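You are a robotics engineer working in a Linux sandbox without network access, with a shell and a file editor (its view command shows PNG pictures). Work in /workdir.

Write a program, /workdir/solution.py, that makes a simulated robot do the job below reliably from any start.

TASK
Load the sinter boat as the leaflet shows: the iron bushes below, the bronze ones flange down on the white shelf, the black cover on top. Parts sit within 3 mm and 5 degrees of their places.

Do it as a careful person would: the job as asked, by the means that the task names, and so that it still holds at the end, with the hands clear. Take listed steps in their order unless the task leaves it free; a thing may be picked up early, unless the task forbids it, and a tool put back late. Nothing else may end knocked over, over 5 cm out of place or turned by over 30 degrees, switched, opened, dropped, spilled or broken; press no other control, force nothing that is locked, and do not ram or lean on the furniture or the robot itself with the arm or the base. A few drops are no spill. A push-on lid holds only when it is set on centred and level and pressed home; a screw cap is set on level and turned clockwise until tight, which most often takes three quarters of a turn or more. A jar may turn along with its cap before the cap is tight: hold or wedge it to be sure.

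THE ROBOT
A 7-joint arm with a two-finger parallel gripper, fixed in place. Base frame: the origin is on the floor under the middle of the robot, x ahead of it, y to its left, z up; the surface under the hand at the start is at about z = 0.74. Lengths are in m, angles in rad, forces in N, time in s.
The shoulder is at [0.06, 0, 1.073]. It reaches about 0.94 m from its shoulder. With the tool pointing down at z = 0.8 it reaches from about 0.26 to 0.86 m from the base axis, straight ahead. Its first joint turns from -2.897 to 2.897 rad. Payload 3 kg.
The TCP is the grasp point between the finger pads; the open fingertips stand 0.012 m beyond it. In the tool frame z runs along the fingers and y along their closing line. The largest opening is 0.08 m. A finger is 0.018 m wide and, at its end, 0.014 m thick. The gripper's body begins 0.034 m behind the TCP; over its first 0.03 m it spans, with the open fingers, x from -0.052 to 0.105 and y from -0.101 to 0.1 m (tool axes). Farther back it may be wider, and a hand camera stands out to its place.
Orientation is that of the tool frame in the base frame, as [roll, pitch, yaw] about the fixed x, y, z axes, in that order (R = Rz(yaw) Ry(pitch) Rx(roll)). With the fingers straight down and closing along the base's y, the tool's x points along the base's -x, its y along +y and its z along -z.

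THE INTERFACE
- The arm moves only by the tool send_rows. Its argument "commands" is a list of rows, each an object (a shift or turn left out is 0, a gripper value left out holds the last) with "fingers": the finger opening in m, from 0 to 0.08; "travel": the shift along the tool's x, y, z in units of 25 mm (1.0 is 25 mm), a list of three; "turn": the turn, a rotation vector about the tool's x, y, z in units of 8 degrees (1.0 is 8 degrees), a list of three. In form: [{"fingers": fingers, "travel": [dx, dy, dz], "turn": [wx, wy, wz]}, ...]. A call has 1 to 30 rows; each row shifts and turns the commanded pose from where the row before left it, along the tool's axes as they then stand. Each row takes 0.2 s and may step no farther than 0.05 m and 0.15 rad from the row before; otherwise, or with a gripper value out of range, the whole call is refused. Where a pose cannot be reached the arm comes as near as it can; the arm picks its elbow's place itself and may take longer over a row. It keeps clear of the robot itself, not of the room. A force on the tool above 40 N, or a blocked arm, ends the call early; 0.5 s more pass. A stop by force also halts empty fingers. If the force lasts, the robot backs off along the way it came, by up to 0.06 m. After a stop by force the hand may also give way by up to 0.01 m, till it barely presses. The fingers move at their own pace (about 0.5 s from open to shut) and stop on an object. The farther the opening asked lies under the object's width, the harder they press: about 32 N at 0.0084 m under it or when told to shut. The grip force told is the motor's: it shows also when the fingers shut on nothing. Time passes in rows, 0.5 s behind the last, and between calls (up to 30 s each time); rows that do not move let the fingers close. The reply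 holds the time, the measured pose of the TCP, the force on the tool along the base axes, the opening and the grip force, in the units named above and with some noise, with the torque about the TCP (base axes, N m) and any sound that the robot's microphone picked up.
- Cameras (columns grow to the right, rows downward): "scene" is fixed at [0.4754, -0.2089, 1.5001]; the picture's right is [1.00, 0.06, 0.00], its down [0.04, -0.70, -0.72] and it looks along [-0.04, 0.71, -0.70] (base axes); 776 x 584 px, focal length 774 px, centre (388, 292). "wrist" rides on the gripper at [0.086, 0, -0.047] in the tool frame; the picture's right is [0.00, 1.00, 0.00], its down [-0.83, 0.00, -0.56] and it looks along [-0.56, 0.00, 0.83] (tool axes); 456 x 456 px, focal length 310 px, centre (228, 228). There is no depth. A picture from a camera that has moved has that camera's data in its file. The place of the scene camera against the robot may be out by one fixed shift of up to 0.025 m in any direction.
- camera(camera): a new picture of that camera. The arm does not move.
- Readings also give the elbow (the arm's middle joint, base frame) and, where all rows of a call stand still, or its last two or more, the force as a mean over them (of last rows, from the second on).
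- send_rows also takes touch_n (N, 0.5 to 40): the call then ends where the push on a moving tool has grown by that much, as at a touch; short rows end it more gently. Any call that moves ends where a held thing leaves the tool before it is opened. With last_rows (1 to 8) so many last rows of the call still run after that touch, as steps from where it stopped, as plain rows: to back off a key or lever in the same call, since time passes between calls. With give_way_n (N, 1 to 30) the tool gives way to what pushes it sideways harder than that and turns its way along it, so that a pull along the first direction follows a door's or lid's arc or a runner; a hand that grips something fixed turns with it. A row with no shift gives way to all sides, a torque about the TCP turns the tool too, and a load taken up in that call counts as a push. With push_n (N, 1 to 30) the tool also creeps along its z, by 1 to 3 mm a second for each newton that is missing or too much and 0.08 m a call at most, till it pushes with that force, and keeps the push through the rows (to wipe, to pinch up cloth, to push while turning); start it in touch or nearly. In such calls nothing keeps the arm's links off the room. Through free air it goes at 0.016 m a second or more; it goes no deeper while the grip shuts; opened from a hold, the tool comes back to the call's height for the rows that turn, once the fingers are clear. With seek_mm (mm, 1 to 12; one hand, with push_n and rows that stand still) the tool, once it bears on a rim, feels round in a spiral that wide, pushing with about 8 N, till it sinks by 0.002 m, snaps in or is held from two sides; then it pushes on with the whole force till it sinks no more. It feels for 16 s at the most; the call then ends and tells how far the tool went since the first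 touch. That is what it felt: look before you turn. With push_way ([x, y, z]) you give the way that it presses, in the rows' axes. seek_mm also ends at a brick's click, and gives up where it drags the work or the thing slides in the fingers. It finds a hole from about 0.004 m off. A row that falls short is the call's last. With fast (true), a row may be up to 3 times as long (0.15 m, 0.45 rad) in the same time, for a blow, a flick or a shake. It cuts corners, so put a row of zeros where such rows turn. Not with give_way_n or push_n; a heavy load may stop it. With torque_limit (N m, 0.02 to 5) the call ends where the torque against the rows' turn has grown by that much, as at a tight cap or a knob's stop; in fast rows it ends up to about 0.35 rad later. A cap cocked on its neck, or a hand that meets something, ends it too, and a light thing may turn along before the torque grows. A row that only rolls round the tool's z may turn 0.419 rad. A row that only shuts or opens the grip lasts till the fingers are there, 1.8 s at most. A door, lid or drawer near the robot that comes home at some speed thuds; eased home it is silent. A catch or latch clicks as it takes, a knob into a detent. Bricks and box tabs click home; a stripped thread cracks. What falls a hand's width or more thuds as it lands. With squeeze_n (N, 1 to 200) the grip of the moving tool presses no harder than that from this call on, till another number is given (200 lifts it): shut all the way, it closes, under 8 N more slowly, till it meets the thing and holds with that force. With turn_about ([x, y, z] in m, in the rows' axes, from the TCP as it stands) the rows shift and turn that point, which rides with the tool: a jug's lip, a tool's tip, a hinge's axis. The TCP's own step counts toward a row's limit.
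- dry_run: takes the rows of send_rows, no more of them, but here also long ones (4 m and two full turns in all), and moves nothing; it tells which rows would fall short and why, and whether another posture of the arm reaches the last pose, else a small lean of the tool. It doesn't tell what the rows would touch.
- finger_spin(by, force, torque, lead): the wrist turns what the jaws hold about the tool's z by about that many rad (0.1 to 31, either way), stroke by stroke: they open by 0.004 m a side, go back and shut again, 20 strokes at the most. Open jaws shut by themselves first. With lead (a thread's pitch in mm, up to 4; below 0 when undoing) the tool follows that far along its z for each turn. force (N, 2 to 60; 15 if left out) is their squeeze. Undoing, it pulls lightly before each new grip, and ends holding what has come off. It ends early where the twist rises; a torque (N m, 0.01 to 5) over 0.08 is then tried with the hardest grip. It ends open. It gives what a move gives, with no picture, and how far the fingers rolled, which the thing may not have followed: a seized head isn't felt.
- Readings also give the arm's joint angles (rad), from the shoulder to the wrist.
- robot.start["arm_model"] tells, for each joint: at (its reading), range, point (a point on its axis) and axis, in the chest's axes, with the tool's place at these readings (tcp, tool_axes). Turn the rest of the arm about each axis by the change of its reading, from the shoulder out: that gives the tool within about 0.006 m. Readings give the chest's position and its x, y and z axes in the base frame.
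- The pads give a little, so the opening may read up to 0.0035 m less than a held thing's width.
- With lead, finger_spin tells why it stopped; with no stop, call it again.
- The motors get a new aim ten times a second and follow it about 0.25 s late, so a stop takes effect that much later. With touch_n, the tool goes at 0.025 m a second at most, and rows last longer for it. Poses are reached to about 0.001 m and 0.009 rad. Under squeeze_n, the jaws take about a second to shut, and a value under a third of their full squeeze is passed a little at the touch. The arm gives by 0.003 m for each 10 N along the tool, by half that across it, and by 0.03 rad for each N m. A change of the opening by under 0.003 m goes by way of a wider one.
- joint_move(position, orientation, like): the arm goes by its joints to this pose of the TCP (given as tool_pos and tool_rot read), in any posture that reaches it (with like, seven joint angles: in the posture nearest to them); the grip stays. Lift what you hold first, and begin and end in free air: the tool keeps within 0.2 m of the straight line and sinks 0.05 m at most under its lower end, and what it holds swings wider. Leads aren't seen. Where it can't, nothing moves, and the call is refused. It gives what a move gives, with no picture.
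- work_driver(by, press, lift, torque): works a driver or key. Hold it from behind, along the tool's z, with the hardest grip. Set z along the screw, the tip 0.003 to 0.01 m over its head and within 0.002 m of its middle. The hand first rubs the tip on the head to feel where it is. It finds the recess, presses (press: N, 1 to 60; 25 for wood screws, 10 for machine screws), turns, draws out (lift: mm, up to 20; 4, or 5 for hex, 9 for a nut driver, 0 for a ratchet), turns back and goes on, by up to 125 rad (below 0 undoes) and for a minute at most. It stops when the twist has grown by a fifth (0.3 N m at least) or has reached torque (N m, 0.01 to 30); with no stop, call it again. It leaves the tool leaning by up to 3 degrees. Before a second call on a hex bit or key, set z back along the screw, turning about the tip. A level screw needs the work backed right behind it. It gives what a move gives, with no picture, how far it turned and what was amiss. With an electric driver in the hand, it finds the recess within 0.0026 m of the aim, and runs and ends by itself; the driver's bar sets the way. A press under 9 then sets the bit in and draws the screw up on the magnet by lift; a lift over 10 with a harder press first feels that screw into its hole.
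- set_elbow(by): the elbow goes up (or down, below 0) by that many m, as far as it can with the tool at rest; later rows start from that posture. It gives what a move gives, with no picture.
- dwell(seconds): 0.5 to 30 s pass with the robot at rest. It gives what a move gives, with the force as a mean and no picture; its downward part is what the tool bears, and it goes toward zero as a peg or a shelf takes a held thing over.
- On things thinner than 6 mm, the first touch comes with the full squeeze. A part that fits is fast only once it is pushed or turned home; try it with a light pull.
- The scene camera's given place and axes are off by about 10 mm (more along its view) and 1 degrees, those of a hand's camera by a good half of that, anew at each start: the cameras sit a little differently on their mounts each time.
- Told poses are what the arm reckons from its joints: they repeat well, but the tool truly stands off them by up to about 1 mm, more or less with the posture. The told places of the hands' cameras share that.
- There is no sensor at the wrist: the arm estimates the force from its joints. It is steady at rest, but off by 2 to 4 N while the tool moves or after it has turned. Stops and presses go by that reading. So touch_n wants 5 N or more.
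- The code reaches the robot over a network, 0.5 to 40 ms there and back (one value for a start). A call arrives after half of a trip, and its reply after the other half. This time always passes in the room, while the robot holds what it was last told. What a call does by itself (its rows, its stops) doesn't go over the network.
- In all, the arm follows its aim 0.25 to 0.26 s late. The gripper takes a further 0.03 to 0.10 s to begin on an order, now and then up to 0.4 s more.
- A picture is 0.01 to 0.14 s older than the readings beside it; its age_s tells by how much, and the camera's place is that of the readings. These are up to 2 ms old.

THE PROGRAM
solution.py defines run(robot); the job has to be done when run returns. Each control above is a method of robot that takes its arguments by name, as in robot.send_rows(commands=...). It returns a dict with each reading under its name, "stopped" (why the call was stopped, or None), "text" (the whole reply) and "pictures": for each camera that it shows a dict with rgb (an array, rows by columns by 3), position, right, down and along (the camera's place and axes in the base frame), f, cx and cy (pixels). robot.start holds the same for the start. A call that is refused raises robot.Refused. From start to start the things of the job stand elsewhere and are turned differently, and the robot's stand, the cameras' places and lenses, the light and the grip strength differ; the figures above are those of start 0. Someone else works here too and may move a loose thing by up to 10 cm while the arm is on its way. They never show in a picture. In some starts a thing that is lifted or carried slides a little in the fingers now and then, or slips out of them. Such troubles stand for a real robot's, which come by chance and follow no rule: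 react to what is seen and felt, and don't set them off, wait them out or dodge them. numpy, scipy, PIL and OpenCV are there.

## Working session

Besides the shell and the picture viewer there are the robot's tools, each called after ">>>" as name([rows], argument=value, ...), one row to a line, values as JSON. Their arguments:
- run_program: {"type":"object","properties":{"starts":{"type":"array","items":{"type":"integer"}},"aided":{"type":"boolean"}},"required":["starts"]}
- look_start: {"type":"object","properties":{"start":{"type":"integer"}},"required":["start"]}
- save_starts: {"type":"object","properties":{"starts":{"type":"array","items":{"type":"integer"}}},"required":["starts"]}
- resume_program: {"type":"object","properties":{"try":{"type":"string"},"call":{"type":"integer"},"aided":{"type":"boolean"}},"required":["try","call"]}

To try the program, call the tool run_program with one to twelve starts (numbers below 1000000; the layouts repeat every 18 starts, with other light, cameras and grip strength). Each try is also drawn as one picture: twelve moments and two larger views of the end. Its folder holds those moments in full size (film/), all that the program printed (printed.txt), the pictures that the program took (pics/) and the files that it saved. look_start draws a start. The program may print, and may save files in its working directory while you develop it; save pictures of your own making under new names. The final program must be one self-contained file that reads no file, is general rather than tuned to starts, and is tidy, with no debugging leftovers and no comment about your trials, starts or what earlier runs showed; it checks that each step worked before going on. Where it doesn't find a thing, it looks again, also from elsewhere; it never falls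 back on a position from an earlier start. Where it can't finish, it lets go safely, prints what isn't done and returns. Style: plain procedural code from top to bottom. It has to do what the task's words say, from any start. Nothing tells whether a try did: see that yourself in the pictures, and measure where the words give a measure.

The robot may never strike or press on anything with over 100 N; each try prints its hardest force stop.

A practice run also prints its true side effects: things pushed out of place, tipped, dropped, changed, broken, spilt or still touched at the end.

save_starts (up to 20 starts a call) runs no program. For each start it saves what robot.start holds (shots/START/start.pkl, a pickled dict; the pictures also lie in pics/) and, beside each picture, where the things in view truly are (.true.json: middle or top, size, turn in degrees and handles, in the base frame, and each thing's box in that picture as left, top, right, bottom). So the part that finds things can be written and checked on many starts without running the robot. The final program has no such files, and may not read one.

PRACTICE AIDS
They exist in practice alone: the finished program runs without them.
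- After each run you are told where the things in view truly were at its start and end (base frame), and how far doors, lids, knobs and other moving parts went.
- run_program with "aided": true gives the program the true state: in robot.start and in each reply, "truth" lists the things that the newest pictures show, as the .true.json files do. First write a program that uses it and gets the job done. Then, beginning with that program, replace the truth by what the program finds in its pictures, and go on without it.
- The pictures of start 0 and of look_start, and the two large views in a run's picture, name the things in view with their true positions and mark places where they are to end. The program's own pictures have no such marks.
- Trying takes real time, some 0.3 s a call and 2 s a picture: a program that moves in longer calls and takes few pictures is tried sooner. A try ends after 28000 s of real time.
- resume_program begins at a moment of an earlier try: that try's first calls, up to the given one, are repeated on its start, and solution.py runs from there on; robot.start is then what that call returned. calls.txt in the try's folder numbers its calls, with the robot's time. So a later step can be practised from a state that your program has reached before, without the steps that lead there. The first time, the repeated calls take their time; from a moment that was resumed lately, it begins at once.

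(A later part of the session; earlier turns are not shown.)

```bash
cd /workdir; cat runs/037*/out.txt | cut -c1-130
```

```text
#38 t74 found le0.83 sh0.78 co0.91 tr0.83 re0.67 pr0.84 pr0.83 pr0.81 pr0.75 br0.85 br0.76 br0.71 ir0.70 ir0.67 ir0.62 mount [ 1.7
#45 t140 iron (0.532 0.381 0.745) lean 0 s0.76 | cost 5.5 spin 1.6 tilt 40 open 39/23.2 DETOUR
   closer #59 iron [0.349, 0.442, 0.752] 0.53>0.52
   missing []
   skew 50 width 35.7 [([0.348, 0.443, 0.752], -124.0, 90)]
#69 t191 iron (0.360 0.434 0.751) lean 89 s0.55 | cost 16.1 spin 2.4 tilt -88 open 51/34.6 DETOUR
   set at [0.368 0.44  0.751] [([0.367, 0.44, 0.752], 98.0, 90)]
   skew 52 width 35.6 [([0.367, 0.44, 0.752], 98.0, 90)]
#84 t225 iron (0.354 0.437 0.750) lean 88 s0.65 | cost 15.7 spin 1.4 tilt 87 open 51/34.3 DETOUR
   set at [0.358 0.425 0.751] [([0.358, 0.426, 0.752], 19.0, 90)]
   skew 20 width 29.9 [([0.358, 0.426, 0.752], 19.0, 90)]
#99 t255 iron (0.363 0.412 0.750) lean 86 s0.63 | cost 16.1 spin 0.6 tilt -86 open 45/22.7 DETOUR
   set at [0.357 0.451 0.751] [([0.356, 0.45, 0.752], -34.0, 90)]
#111 t333 bronze (0.603 0.231 0.745) lean 0 s0.85 | cost 6.2 spin 1.6 tilt 40 open 35/18.6 DETOUR
   untwisted #120 [ 0.82  -0.178  0.03   2.143  0.003  1.173 -1.539]
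   closer #128 bronze [0.36, 0.317, 0.752] 0.53>0.65
   missing []
   skew 27 width 32.8 [([0.361, 0.317, 0.753], 34.0, 110)]
#138 t395 bronze (0.354 0.323 0.755) lean 110 s0.65 | cost 15.6 spin 1.0 tilt 113 open 52/30.8 DETOUR
   set at [0.351 0.303 0.755] [([0.35, 0.295, 0.753], -21.0, 110)]
   skew 56 width 32.0 [([0.35, 0.295, 0.753], -21.0, 110)]
#154 t433 bronze (0.353 0.303 0.756) lean 110 s0.65 | cost 16.0 spin 1.6 tilt 128 open 48/30.5 DETOUR
   set at [0.345 0.313 0.756] [([0.335, 0.315, 0.753], -119.0, 110)]
   skew 18 width 31.1 [([0.335, 0.315, 0.753], -119.0, 110)]
#169 t468 bronze (0.345 0.312 0.756) lean 111 s0.76 | cost 15.9 spin 1.8 tilt -112 open 51/30.0 DETOUR
   set at [0.358 0.321 0.756] [([0.364, 0.327, 0.753], 134.0, 110)]
   untwisted #180 [-0.082 -0.176 -0.016  2.142 -0.003  1.176 -1.485]
#185 t567 prop (0.471 -0.076 0.740) lean 0 s0.79 | cost 5.5 spin 1.6 tilt 40 open 37/21.1 DETOUR
   untwisted #194 [-0.532 -0.175  0.009  2.14   0.003  1.182 -1.541]
   missing []
   skew 44 width 43.2 [([0.465, -0.24, 0.751], -31.0, 90)]
#208 t628 prop (0.480 -0.215 0.750) lean 89 s0.72 | cost 17.2 spin 0.8 tilt 88 open 60/20.5 DETOUR
   set at [ 0.438 -0.252  0.75 ] [([0.446, -0.255, 0.751], -123.0, 90)]
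   skew 27 width 30.4 [([0.446, -0.255, 0.751], -123.0, 90)]
#223 t661 prop (0.471 -0.272 0.750) lean 90 s0.76 | cost 16.6 spin 2.7 tilt -78 open 48/20.8 DETOUR
   set at [ 0.487 -0.248  0.75 ] [([0.484, -0.251, 0.751], 58.0, 90)]
   skew 28 width 32.5 [([0.484, -0.251, 0.751], 58.0, 90)]
#240 t699 prop (0.458 -0.236 0.750) lean 90 s0.78 | cost 16.3 spin 2.6 tilt 90 open 48/20.5 DETOUR
   set at [ 0.456 -0.263  0.75 ] [([0.457, -0.263, 0.751], -121.0, 90)]
clock 716 real 811 cpu 255 calls 247
   closer #42 iron [0.78, 0.316, 0.753] 0.60>0.61
#42 t110 found le0.82 sh0.72 co0.81 tr0.88 re0.80 pr0.76 pr0.71 pr0.71 pr0.70 br0.75 br0.73 br0.70 ir0.67 ir0.66 ir0.61 mount [  0
#51 t155 iron (0.752 0.097 0.735) lean 6 s0.75 | cost 5.6 spin 2.5 tilt 40 open 39/23.4 DETOUR
   untwisted #64 [ 0.74  -0.18   0.028  2.145  0.005  1.171 -2.902]
   closer #68 iron [0.43, 0.373, 0.752] 0.43>0.00
   missing ['iron']
not lying iron
#75 t269 bronze (0.441 0.137 0.740) lean 0 s0.81 | cost 6.2 spin 1.8 tilt 40 open 35/18.9 DETOUR
   untwisted #90 [ 0.791 -0.176  0.016  2.14   0.005  1.178 -2.897]
   closer #92 bronze [0.429, 0.372, 0.757] 0.24>0.00
   missing ['bronze', 'iron']
not lying bronze
#99 t371 prop (0.698 -0.101 0.740) lean 0 s0.77 | cost 5.5 spin 2.4 tilt 39 open 37/21.3 DETOUR
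   closer #113 iron [0.62, -0.358, 0.753] 0.30>0.00
   missing ['bronze', 'iron']
   skew 42 width 40.1 [([0.381, -0.349, 0.751], 131.0, 90)]
#123 t436 prop (0.403 -0.329 0.751) lean 91 s0.71 | cost 16.0 spin 0.8 tilt 91 open 56/20.6 DETOUR
   set at [ 0.351 -0.349  0.752] [([0.356, -0.355, 0.751], 41.0, 90)]
   skew 20 width 27.4 [([0.356, -0.355, 0.751], 41.0, 90)]
#138 t470 prop (0.376 -0.377 0.751) lean 90 s0.70 | cost 16.6 spin 0.4 tilt 90 open 43/20.6 DETOUR
   set at [ 0.349 -0.329  0.751] [([0.347, -0.326, 0.751], 40.0, 90)]
   skew 40 width 39.8 [([0.347, -0.326, 0.751], 40.0, 90)]
#153 t505 prop (0.366 -0.348 0.751) lean 90 s0.72 | cost 15.9 spin 2.4 tilt -90 open 56/20.6 DETOUR
   set at [ 0.364 -0.338  0.751] [([0.36, -0.333, 0.751], -139.0, 90)]
clock 522 real 613 cpu 257 calls 160
```

```bash
cd /workdir; ls; wc -l src/*; cat build.sh; cat dev.py
```

```text
__pycache__
brief.py
build.sh
dev.py
devwrap.py
events.py
lying.pkl
mkresume.py
p_drag.py
p_flip.py
p_go.py
p_rec.py
p_seek.py
p_skew.py
p_stress.py
p_tip.py
par.sh
pics
probe.py
runs
shots
slips.py
solution.py
src
src_v1
src_v2
src_v3
src_v4
src_v5
start0
t1.py
t10.py
t11.py
t12.py
t13.py
t14.py
t15.py
t16.py
t17.py
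t18.py
t19.py
t2.py
t20.py
t21.py
t22.py
t23.py
t24.py
t25.py
t26.py
t27.py
t28.py
t29.py
t3.py
t30.py
t31.py
t32.py
t33.py
t34.py
t35.py
t36.py
t37.py
t4.py
t40.py
t41.py
t42.py
t43.py
t43b.py
t44.py
t45.py
t46.py
t47.py
t48.py
t49.py
t5.py
t50.py
t51.py
t52.py
t6.py
t7.py
t8.py
t9.py
v
   14 src/a_head.py
   49 src/b_shapes.py
  162 src/c_geom.py
  235 src/d_fit.py
  303 src/e_find.py
  188 src/f_arm.py
  371 src/g_plan.py
  210 src/h_look.py
  394 src/i_job.py
 1926 total
#!/bin/bash
# usage: build.sh final | dev | probe file
cd /workdir
case $1 in
 final) cat src/[a-z]_*.py > solution.py;;
 dev) cat src/[a-z]_*.py devwrap.py > solution.py;;
 probe) cat src/[a-z]_*.py $2 devwrap.py > solution.py;;
esac
python3 -m py_compile solution.py
import pickle,glob,json,sys,time
for f in sorted(glob.glob('/workdir/src/[a-z]_*.py')): exec(compile(open(f).read(),f,'exec'))
np.set_printoptions(precision=4,suppress=True,linewidth=170)
def toolof(r): return {'pos':np.array(r['tool_pos']),'rot':Rotation.from_euler('xyz',r['tool_rot']).as_matrix()}
def draw(view,bodies,scale=3,crop=None,others=()):
    im=cv2.resize(view['rgb'].astype(np.uint8),None,fx=scale,fy=scale,interpolation=cv2.INTER_CUBIC)
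    for b in bodies:
        p,px,n,_=outline(view,b,others)
        for q in px: cv2.circle(im,tuple(int(v*16) for v in (q+0.5)*scale-0.5),14,(255,0,255),-1,cv2.LINE_AA,4)
    if crop is not None:
        c=(project(view,crop[0])*scale).astype(int);s=crop[1]
        im=cv2.copyMakeBorder(im,s,s,s,s,cv2.BORDER_CONSTANT); c=np.clip(c,0,np.array(im.shape[1::-1])-2*s); im=im[c[1]:c[1]+2*s,c[0]:c[0]+2*s]
    return im
def sheet(ims,cols,name='v/a.png'):
    h=max(i.shape[0] for i in ims);w=max(i.shape[1] for i in ims)
    M=np.zeros((h*((len(ims)+cols-1)//cols),w*cols,3),np.uint8)
    for k,i in enumerate(ims): M[k//cols*h:k//cols*h+i.shape[0],k%cols*w:k%cols*w+i.shape[1]]=i
    cv2.imwrite(name,M[...,::-1])
def cost(b,views,others=()):
    c=0;n=0
    for v in views:
        p,px,nn,_=outline(v,b,others)
        if len(p)<8: continue
        o,s=edge_offsets(v,px,nn,2); w=s; c+=(w*np.exp(-0.5*(o/0.5)**2)).sum(); n+=len(p)
    return c/max(n,1)
def scan(name,vals,fn,consts):
    src=open('/workdir/src/b_shapes.py').read()
    out=[]
    for v in vals:
        s=src
        for a,b in consts.items(): s=s.replace(a,b)
        assert name[0] in s,name
        exec(s.replace(name[0],name[1]%v),globals()); out.append(fn())
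    exec(src,globals()); print(name[0],'|',' '.join('%.4f:%.3f'%(v,o) for v,o in zip(vals,out)))
NAMES={'long iron bush':'iron','flanged bronze bush':'bronze','ceramic prop':'prop','ceramic shelf':'shelf','graphite cover':'cover','sinter boat base':'boat','leaflet':'leaflet','bush carrier tray':'tray','plate rest':'rest'}
def load(d):
    L,notes=pickle.load(open(d+'/log.pkl','rb'))
    for n,k,r in L:
        for p in r['pictures'].values(): p['rgb']=cv2.imdecode(p['rgb'],1)
    class R: start=L[0][2]
    connect(R); V=[]; truth=[]
    for i,(n,k,r) in enumerate(L):
        if 'tool_pos' in r: read(r)
        T=r.get('truth',[]); T=T['things'] if isinstance(T,dict) else T
        for t in T:
            if not any(t['name']==u['name'] and norm(np.array(t['centre'])-u['centre'])<0.004 for u in truth): truth.append(t)
        if n=='camera' and 'wrist' in r['pictures']:
            class Q:
                def camera(s,camera): return r
            arm['robot']=Q(); v=snap(); v['call']=i; V.append(v)
    return L,V,truth,notes
def rawlog(d):
    L,notes=pickle.load(open(d+'/log.pkl','rb'))
    for n,k,r in L:
        for p in r['pictures'].values(): p['rgb']=cv2.imdecode(p['rgb'],1)
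    return L,notes
def truth_of(r):
    T=r.get('truth',[]); return T['things'] if isinstance(T,dict) else T
def view_at(L,i):
    """view of camera call i"""
    class R: start=L[0][2]
    if 'robot' not in arm: connect(R)
    for n,k,r in L[:i+1]:
        if 'tool_pos' in r: read(r)
    class Q:
        def camera(s,camera): return L[i][2]
    arm['robot']=Q(); v=snap(); v['call']=i; return v
def restore(notes,i):
    """the world as last noted at or before call i"""
    for c,tag,(w,m,t,h) in notes:
        if c<=i:
            world.update(w); mount.update(m); arm['held']=h
            if t: table.update(t)
def cams(L,a=0,b=9999): return [i for i,(n,k,r) in enumerate(L) if n=='camera' and a<=i<=b]
def calls(L,a=0,b=9999):
    for i,(n,k,r) in enumerate(L):
        if a<=i<=b: print(i,n,len(k.get('commands',[])) or '',{x:y for x,y in k.items() if x not in('commands','camera')} or '',*([r['clock'],r['tool_pos'],r['contact_force'],r['grip_width'],r['stopped'] or ''] if 'tool_pos' in r else []))
```

```bash
cd /workdir; cat src/a_head.py src/b_shapes.py src/c_geom.py src/d_fit.py
```

```text
"""Load the sinter boat: iron bushes, props, shelf, bronze bushes, props, cover.

Every thing is a dict with its kind, the middle of its foot (pos) and its axes (rot).
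Things are found by colour in the hand camera's pictures and measured by fitting the
edges of their known shapes. Grasps are chosen with a model of the hand and the arm.
"""
import functools
import itertools

import cv2
import numpy as np
from scipy.optimize import least_squares
from scipy.spatial.transform import Rotation

# ---------------------------------------------------------------- shapes (m)

TABLE = 0.74
UP = np.array([0.0, 0.0, 1.0])
PITCH = 0.046
END = 0.088
BASE_TOP = 0.016
PLATE = 0.008
SHOULDER = 0.044
SHELF_TOP = BASE_TOP + SHOULDER + PLATE

# rods: x, y, bottom, top, radius;  blocks: x, y, bottom, top, half length, half width;
# rings (mouths of holes): x, y, z, radius, and the way they face along z.
# Rods and blocks end where their chamfers begin, for that is where their edges show.
SHAPES = {
    "iron": {
        "rods": [(0, 0, 0.0008, 0.0272, 0.012)],
        "rings": [(0, 0, 0.0272, 0.006, 1), (0, 0, 0.0008, 0.006, -1)]},
    "bronze": {
        "rods": [(0, 0, 0, 0.004, 0.016), (0, 0, 0.004, 0.0212, 0.010)],
        "rings": [(0, 0, 0.0212, 0.006, 1), (0, 0, 0.0008, 0.006, -1)]},
    "prop": {
        "rods": [(0, 0, 0, 0.0435, 0.011), (0, 0, 0.0435, 0.059, 0.005)],
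        "rings": [(0, 0, 0, 0.006, -1)]},
    "shelf": {
        "blocks": [(0, 0, 0, PLATE, 0.105, 0.027)],
        "rods": [(x, 0, PLATE, 0.0185, 0.0053) for x in (-PITCH, 0, PITCH)],
        "rings": [(x, 0, PLATE, 0.0057, 1) for x in (-END, END)]},
    "cover": {
        "blocks": [(0, 0, 0, PLATE, 0.105, 0.027)],
        "rings": [(x, 0, PLATE, 0.0057, 1) for x in (-END, END)]},
    "boat": {
        "blocks": [(0, 0, 0, 0.0154, 0.105, 0.045)],
        "rods": [(x, 0, 0.0154, 0.0301, 0.0054) for x in (-PITCH, 0, PITCH)]
        + [(x, 0, 0.0154, 0.0242, 0.005) for x in (-END, END)]},
    "fixture": {"blocks": [(0, 0, 0, 0.004, 0.125, 0.065)]
                + [(x, y, 0.004, 0.012, 0.019, 0.014) for x in (-0.095, 0.095) for y in (-0.04, 0.04)]},
    "tray": {"blocks": [(0, 0, 0, 0.006, 0.085, 0.1225)]},
    "rest": {"blocks": [(x, 0, 0, 0.014, 0.006, 0.075) for x in (-0.055, 0.055)]
             + [(0, 0, 0, 0.005, 0.049, 0.01)]},
    "leaflet": {"blocks": [(0, 0.15, -0.13, 0, 0.21, 0.15)]},
}
LEAFLET_SLOPE = np.radians(62)
ROUND = ("iron", "bronze", "prop")
FLAT = ("shelf", "cover")
COUNT = {"shelf": 1, "cover": 1, "tray": 1, "rest": 1, "prop": 4, "bronze": 3, "iron": 3}
# height of each part's middle over its foot
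MIDDLE = {"iron": 0.014, "bronze": 0.009, "prop": 0.025, "shelf": 0.004, "cover": 0.004}

# ---------------------------------------------------------------- geometry


def turn(vector):
    """Rotation matrix of a rotation vector."""
    return cv2.Rodrigues(np.array(vector, float))[0]


def about_z(angle):
    return turn([0, 0, angle])


def turn_between(a, b):
    """Rotation vector, in base axes, that takes orientation a to orientation b."""
    return Rotation.from_matrix(b @ a.T).as_rotvec()


def norm(v):
    v = np.asarray(v)
    return np.sqrt(np.einsum("...i,...i", v, v))


def unit(v):
    return v / np.maximum(norm(v), 1e-12)[..., None]


def wrap(angle):
    return (angle + np.pi) % (2 * np.pi) - np.pi


def heading(v):
    return np.arctan2(v[1], v[0])


def axes_along(z):
    """Axes whose z lies along the given direction."""
    z = unit(np.array(z, float))
    x = unit(np.cross([0, 1, 0] if abs(z[1]) < 0.9 else [1, 0, 0], z))
    return np.column_stack([x, np.cross(z, x), z])


def thing(kind, pos, rot=None):
    return {"kind": kind, "pos": np.array(pos, float),
            "rot": np.eye(3) if rot is None else np.array(rot, float)}


def pose(pos, rot):
    return {"pos": np.array(pos, float), "rot": np.array(rot, float)}


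def shifted(body, by):
    return dict(body, pos=body["pos"] + by)


def at(body, local):
    """Points given in a body's axes, in the base frame."""
    return body["pos"] + np.asarray(local, float) @ body["rot"].T


def within(body, points):
    """Points given in the base frame, in a body's axes."""
    return (np.asarray(points, float) - body["pos"]) @ body["rot"]


def lean(body):
    return np.arccos(np.clip(body["rot"][2, 2], -1, 1))


def middle(body):
    return at(body, [0, 0, MIDDLE[body["kind"]]])


def solids(kind, which):
    return SHAPES[kind].get(which, [])


def crosses_box(start, way, low, high):
    """Which of the segments from start to start + way pass through the box."""
    way = np.where(np.abs(way) < 1e-9, 1e-9, way)
    a, b = (low - start) / way, (high - start) / way
    return np.maximum(np.minimum(a, b).max(-1), 0) < np.minimum(np.maximum(a, b).min(-1), 1)


def hidden_by(body, points, eye, skin):
    """Which points the body, shrunk by skin, hides from the eye."""
    start = within(body, points)
    way = within(body, eye) - start
    hidden = np.zeros(len(points), bool)
    for x, y, z0, z1, hx, hy in solids(body["kind"], "blocks"):
        hidden |= crosses_box(start, way, np.array([x - hx, y - hy, z0]) + skin,
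                              np.array([x + hx, y + hy, z1]) - skin)
    climb = np.where(np.abs(way[:, 2]) < 1e-9, 1e-9, way[:, 2])
    for x, y, z0, z1, radius in solids(body["kind"], "rods"):
        a, b = (z0 + skin - start[:, 2]) / climb, (z1 - skin - start[:, 2]) / climb
        first, last = np.maximum(np.minimum(a, b), 0), np.minimum(np.maximum(a, b), 1)
        flat, along = start[:, :2] - [x, y], way[:, :2]
        nearest = -(flat * along).sum(1) / np.maximum((along * along).sum(1), 1e-12)
        nearest = np.minimum(np.maximum(nearest, first), last)
        hidden |= (first < last) & (norm(flat + nearest[:, None] * along) < radius - skin)
    return hidden


def outside(excess):
    """Signed distance to a box, from how far a point lies beyond each pair of its faces."""
    return norm(np.maximum(excess, 0)) + np.minimum(excess.max(-1), 0)


def gap(body, points, pegs=True):
    """Signed distance of each point to the body, with or without its pegs."""
    local = within(body, points)
    gaps = [outside(np.abs(local - [x, y, (z0 + z1) / 2]) - [hx, hy, (z1 - z0) / 2])
            for x, y, z0, z1, hx, hy in solids(body["kind"], "blocks")]
    gaps += [outside(np.stack([norm(local[..., :2] - [x, y]) - radius,
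                               np.abs(local[..., 2] - (z0 + z1) / 2) - (z1 - z0) / 2], -1))
             for x, y, z0, z1, radius in solids(body["kind"], "rods") if pegs or radius > 0.006]
    return np.min(gaps, 0)


@functools.lru_cache(maxsize=None)
def rims(kind):
    """Points along a shape's edges and round its rods, in its own axes."""
    points, t = [], np.arange(16) * np.pi / 8
    for x, y, z0, z1, radius in solids(kind, "rods"):
        for z in np.linspace(z0, z1, int((z1 - z0) / 0.009) + 2):
            points.append(np.column_stack([x + radius * np.cos(t), y + radius * np.sin(t), z + 0 * t]))
    for x, y, z0, z1, hx, hy in solids(kind, "blocks"):
        corners = [(x - hx, y - hy), (x + hx, y - hy), (x + hx, y + hy), (x - hx, y + hy)]
        for a, b in zip(corners, corners[1:] + corners[:1]):
            for z in (z0, z1) if kind in FLAT else (z1,):
                points.append(np.linspace(a + (z,), b + (z,), int(norm(np.subtract(a, b)) / 0.006) + 2))
    return np.concatenate(points)


def floor_under(point, others):
    """The height of the flat top, of the table or a thing, that lies under a point."""
    tops = [TABLE]
    for body in others:
        x, y, _ = within(body, point)
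        tops += [at(body, [x, y, z1])[2] for bx, by, _, z1, hx, hy in solids(body["kind"], "blocks")
                 if abs(x - bx) < hx and abs(y - by) < hy and lean(body) < 0.1]
    return max(top for top in tops if top < point[2] or top == TABLE)


@functools.lru_cache(maxsize=64)
def hand_boxes(opening):
    """The hand as boxes (low corner, high corner) in tool axes; the fingers come first."""
    h = opening / 2
    boxes = []
    for inner, outer, half, z0, z1 in ((h, h + 0.015, 0.0095, -0.009, 0.012),
                                       (h + 0.006, h + 0.021, 0.011, -0.018, -0.009),
                                       (h + 0.010, h + 0.027, 0.012, -0.034, -0.018)):
        boxes.append([(-half, inner, z0), (half, outer, z1)])
        boxes.append([(-half, -outer, z0), (half, -inner, z1)])
    boxes += [[(-0.021, -0.102, -0.060), (0.021, 0.102, -0.034)],
              [(-0.031, -0.104, -0.110), (0.031, 0.104, -0.060)],
              [(-0.053, -0.019, -0.086), (-0.028, 0.019, -0.044)],
              [(0.074, -0.016, -0.088), (0.112, 0.016, -0.050)],
              [(0.028, -0.008, -0.102), (0.080, 0.008, -0.070)],
              [(-0.046, -0.090, -0.160), (0.046, 0.090, -0.110)],
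              [(-0.070, -0.070, -0.300), (0.070, 0.070, -0.160)]]
    return np.array(boxes)

# ---------------------------------------------------------------- fitting shapes to pictures

# The correction to the hand camera's given place and axes, found by calibrate().
mount = {"shift": np.zeros(3), "turn": np.eye(3)}


def make_view(picture, opening=0.0):
    """A picture with its camera's data, in tones that also bring out dark edges and those of colour."""
    rgb = picture["rgb"].astype(np.float32)
    grey = cv2.GaussianBlur(16 * np.sqrt(rgb + 4).mean(-1), (0, 0), 0.6)
    warmth = cv2.GaussianBlur(220 * np.log((rgb[..., 0] + 15) / (rgb[..., 2] + 15)), (0, 0), 1.4)
    tone = np.dstack([grey, warmth])
    gx, gy = (cv2.Sobel(tone, cv2.CV_32F, *order, scale=1 / 8) for order in ((1, 0), (0, 1)))
    grain = np.median(np.sqrt((gx * gx + gy * gy).sum(-1)))
    slant = np.dstack([(gx * gx - gy * gy).sum(-1), 2 * (gx * gy).sum(-1)])
    return {"rgb": rgb, "tone": tone, "slant": cv2.GaussianBlur(slant, (0, 0), 0.8),
            "faint": max(2.0, 2 * grain),
            "given_pos": np.array(picture["position"], float),
            "given_rot": np.column_stack([picture[k] for k in ("right", "down", "along")]),
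            "f": picture["f"], "centre": np.array([picture["cx"], picture["cy"]]) - 0.5,
            "tool": None, "opening": opening, "held": None}


def camera(view):
    if view["tool"] is None:
        return {"pos": view["given_pos"], "rot": view["given_rot"]}
    return {"pos": view["given_pos"] + view["given_rot"] @ mount["shift"],
            "rot": view["given_rot"] @ mount["turn"]}


def project(view, points):
    local = within(camera(view), points)
    return view["centre"] + view["f"] * local[..., :2] / np.maximum(local[..., 2:], 1e-3)


def zoom(view, point):
    """Pixels to the metre at a point."""
    return view["f"] / norm(camera(view)["pos"] - point)


def at_height(view, pixels, z):
    """Where the rays through the pixels meet the level z."""
    eye = camera(view)
    flat = (np.asarray(pixels, float) - view["centre"]) / view["f"]
    rays = np.concatenate([flat, np.ones(flat.shape[:-1] + (1,))], -1) @ eye["rot"].T
    return eye["pos"] + rays * (z - eye["pos"][2]) / np.minimum(rays[..., 2:], -1e-3)


def sample(image, pixels):
    flat = np.asarray(pixels, np.float32).reshape(-1, 2)
    padded = np.zeros((-(-len(flat) // 1024) * 1024, 2), np.float32)
    padded[:len(flat)] = flat
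    values = cv2.remap(image, padded.reshape(-1, 1024, 2), None, cv2.INTER_LINEAR,
                       borderMode=cv2.BORDER_REPLICATE)
    return values.reshape(len(padded), -1)[:len(flat)].reshape(pixels.shape[:-1] + image.shape[2:])


def in_sight(view, points, others=()):
    """Which points lie in the picture, clear of the fingers, their load and the other things."""
    pixels = project(view, points)
    size = np.array(view["rgb"].shape[1::-1])
    seen = ((pixels > 3) & (pixels < size - 4)).all(-1)
    eye = camera(view)["pos"]
    if not seen.any():
        return seen
    if view["tool"] is not None:
        margin = view.get("margin", 0.0015)
        start = within(view["tool"], points)
        way = within(view["tool"], eye) - start
        fingers = hand_boxes(view["opening"])[:6, :, None]
        seen &= ~crosses_box(start, way, fingers[:, 0] - margin, fingers[:, 1] + margin).any(0)
    centre = points.mean(0)
    spread, ray = norm(points - centre).max(), unit(eye - centre)
    for other in others:
        to_other = other["pos"] - centre
        size = 0.065 if other["kind"] in ROUND else 0.37 if other["kind"] == "leaflet" else 0.15
        if norm(to_other - ray * max(to_other @ ray, 0)) < spread + size:
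            seen &= ~hidden_by(other, points, eye, 0.0003)
    return seen


def edges(kind, eye, step):
    """Points and directions along a shape's edges and outline, seen from eye (own axes)."""
    points, ways = [], []

    def line(a, b):
        a, b = np.array(a), np.array(b)
        length = norm(b - a)
        n = int(min(max(length / step, 1), 40))
        points.append(a + ((np.arange(n) + 0.5) / n)[:, None] * (b - a))
        ways.append(np.ones((n, 1)) * (b - a) / length)

    def ring(x, y, z, radius):
        n = int(min(max(2 * np.pi * radius / step, 10), 60))
        t = np.arange(n) * 2 * np.pi / n
        points.append(np.column_stack([x + radius * np.cos(t), y + radius * np.sin(t), z + 0 * t]))
        ways.append(np.column_stack([-np.sin(t), np.cos(t), 0 * t]))

    for x, y, z0, z1, radius in solids(kind, "rods"):
        ring(x, y, z0, radius)
        ring(x, y, z1, radius)
        to_eye = eye[:2] - [x, y]
        if norm(to_eye) > 1.5 * radius:
            for side in (-1, 1):
                t = heading(to_eye) + side * np.arccos(radius / norm(to_eye))
                rim = [x + radius * np.cos(t), y + radius * np.sin(t)]
                line(rim + [z0], rim + [z1])
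    for x, y, z, radius, facing in solids(kind, "rings"):
        if (eye[2] - z) * facing > 0.25 * norm(eye - [x, y, z]):
            ring(x, y, z, radius)
    for x, y, z0, z1, hx, hy in solids(kind, "blocks"):
        corners = [(x - hx, y - hy), (x + hx, y - hy), (x + hx, y + hy), (x - hx, y + hy)]
        for a, b in zip(corners, corners[1:] + corners[:1]):
            line(a + (z1,), b + (z1,))
    return np.concatenate(points), np.concatenate(ways)


def outline(view, body, others=(), pixels_apart=3.0):
    """The body's edge points that the view shows: places, pixels, normals; and their share."""
    eye = camera(view)["pos"]
    points, ways = edges(body["kind"], within(body, eye), pixels_apart / zoom(view, body["pos"]))
    points, ways = at(body, points), ways @ body["rot"].T
    facing = ~hidden_by(body, points, eye, 0.0002)
    seen = facing & in_sight(view, points, others)
    points, ways = points[seen], ways[seen]
    pixels = project(view, points)
    along = unit(project(view, points + 1e-4 * ways) - pixels)
    return points, pixels, along[:, ::-1] * [1, -1], seen.sum() / max(facing.sum(), 1)


def edge_offsets(view, pixels, normals, reach):
    """How far along each normal the likeliest edge lies, and how strong it is."""
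    steps = np.arange(-reach - 1, reach + 1.01, 0.5)
    across = pixels[:, None] + steps[:, None] * normals[:, None]
    aside = (normals[:, ::-1] * [1, -1])[:, None]
    profile = sample(view["tone"], np.array([across - aside, across, across + aside])).mean(0)
    slope = norm(profile[:, 2:] - profile[:, :-2])
    left, peak, right = slope[:, :-2], slope[:, 1:-1], slope[:, 2:]
    merit = np.sqrt(peak) * np.exp(-0.5 * (steps[2:-2] / (0.7 * reach)) ** 2)
    merit = merit * ((peak >= left) & (peak > right))
    rows, best = np.arange(len(pixels)), merit.argmax(1)
    a, b, c = left[rows, best], peak[rows, best], right[rows, best]
    fraction = np.clip(0.5 * (a - c) / np.minimum(a - 2 * b + c, -1e-6), -0.5, 0.5)
    strength = b * b / (b * b + 4 * view["faint"] ** 2) * (merit[rows, best] > 0)
    return steps[2:-2][best] + 0.5 * fraction, strength


def edge_along(view, pixels, normals):
    """From 0 to 1: how clearly an edge with that normal runs through each pixel."""
    double = np.column_stack([normals[:, 0] ** 2 - normals[:, 1] ** 2, 2 * normals.prod(1)])
    slant = sample(view["slant"], pixels)
    size = norm(slant)
    alike = np.maximum((slant * double).sum(-1) / (size + 1e-6), 0)
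    return alike ** 2 * size / (size + view["faint"] ** 2)


def blockers(view, others):
    return list(others) + ([view["held"]] if view["held"] else [])


def fit(body, views, play, others=(), reaches=(5, 4, 3, 2, 1.5, 1.5), axes=np.eye(3)):
    """The body moved onto its edges in the views; play: its likely shifts and turns along axes."""
    first, body = body, dict(body)
    frame = np.kron(np.eye(2), axes)
    stiffness = frame @ np.diag(1 / np.square(play)) @ frame.T
    for reach in reaches:
        gone = np.r_[body["pos"] - first["pos"], turn_between(first["rot"], body["rot"])]
        left, right = stiffness.copy(), -stiffness @ gone
        for view in views:
            points, pixels, normals, _ = outline(view, body, blockers(view, others))
            if len(points) < 8:
                continue
            offsets, strength = edge_offsets(view, pixels, normals, reach)
            eye = camera(view)
            local = within(eye, points)
            pull = np.column_stack([normals, -(normals * local[:, :2]).sum(1) / local[:, 2]])
            pull = (pull * view["f"] / local[:, 2:]) @ eye["rot"].T
            slopes = np.hstack([pull, np.cross(points - body["pos"], pull)])
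            weight = strength / (1 + (offsets / (0.3 * reach)) ** 2) / (0.6 * reach) ** 2
            left += slopes.T @ (slopes * weight[:, None])
            right += slopes.T @ (offsets * weight)
        change = np.linalg.solve(left, right)
        body["pos"] = body["pos"] + change[:3]
        body["rot"] = turn(change[3:]) @ body["rot"]
    return body


def agreement(body, views, others=()):
    """From 0 to 1: how much of the body's outline lies on edges of the pictures."""
    total, count = 0.0, 12.0
    for view in views:
        points, pixels, normals, _ = outline(view, body, blockers(view, others), 2.0)
        if len(points):
            offsets, strength = edge_offsets(view, pixels, normals, 2)
            close = np.exp(-0.5 * (offsets / (0.5 + 0.0005 * zoom(view, body["pos"]))) ** 2)
            total += (close * (strength > 0) * edge_along(view, pixels, normals)).sum()
            count += len(points)
    return total / count


def slide_onto(body, views, shifts, others=()):
    """The body moved by the shift that lays it best on the edges, and how well it lies."""
    total, count = np.zeros(len(shifts)), 12.0
    for view in views:
        points, _, normals, _ = outline(view, body, blockers(view, others), 4.0)
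        if len(points):
            total += edge_along(view, project(view, points + shifts[:, None]), normals).sum(1)
            count += len(points)
    return shifted(body, shifts[total.argmax()]), total.max() / count


def grid(span, step, heights=(0.0,)):
    line = np.arange(-span, span + step / 2, step)
    return np.stack(np.meshgrid(line, line, heights), -1).reshape(-1, 3)


def calibrate(boat, views, seen_boats):
    """Fits the camera's mount and the boat to where each view, on its own, shows the boat."""
    marks = [(x, 0, 0.03) for x in (-END, 0, END)]
    marks += [(x, y, BASE_TOP) for x in (-0.08, 0, 0.08) for y in (-0.04, 0.04)]
    pixels = [project(view, at(seen, marks)) for view, seen in zip(views, seen_boats)]
    shown = [in_sight(view, at(seen, marks)) for view, seen in zip(views, seen_boats)]

    def placed(x):
        mount["shift"], mount["turn"] = x[:3], turn(x[3:6])
        return thing("boat", boat["pos"] + x[6:9], turn(x[9:]) @ boat["rot"])

    def misses(x):
        points = at(placed(x), marks)
        off = [(project(v, points) - p)[s].ravel() for v, p, s in zip(views, pixels, shown)]
        return np.concatenate(off + [0.5 * x / ([0.01] * 3 + [0.02] * 3 + [1, 1, 0.00002, 0.002, 0.002, 1])])

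    best = least_squares(misses, np.zeros(12), x_scale=0.01, loss="soft_l1")
    return placed(best.x), np.sqrt(np.mean(best.fun[:-12] ** 2))
```

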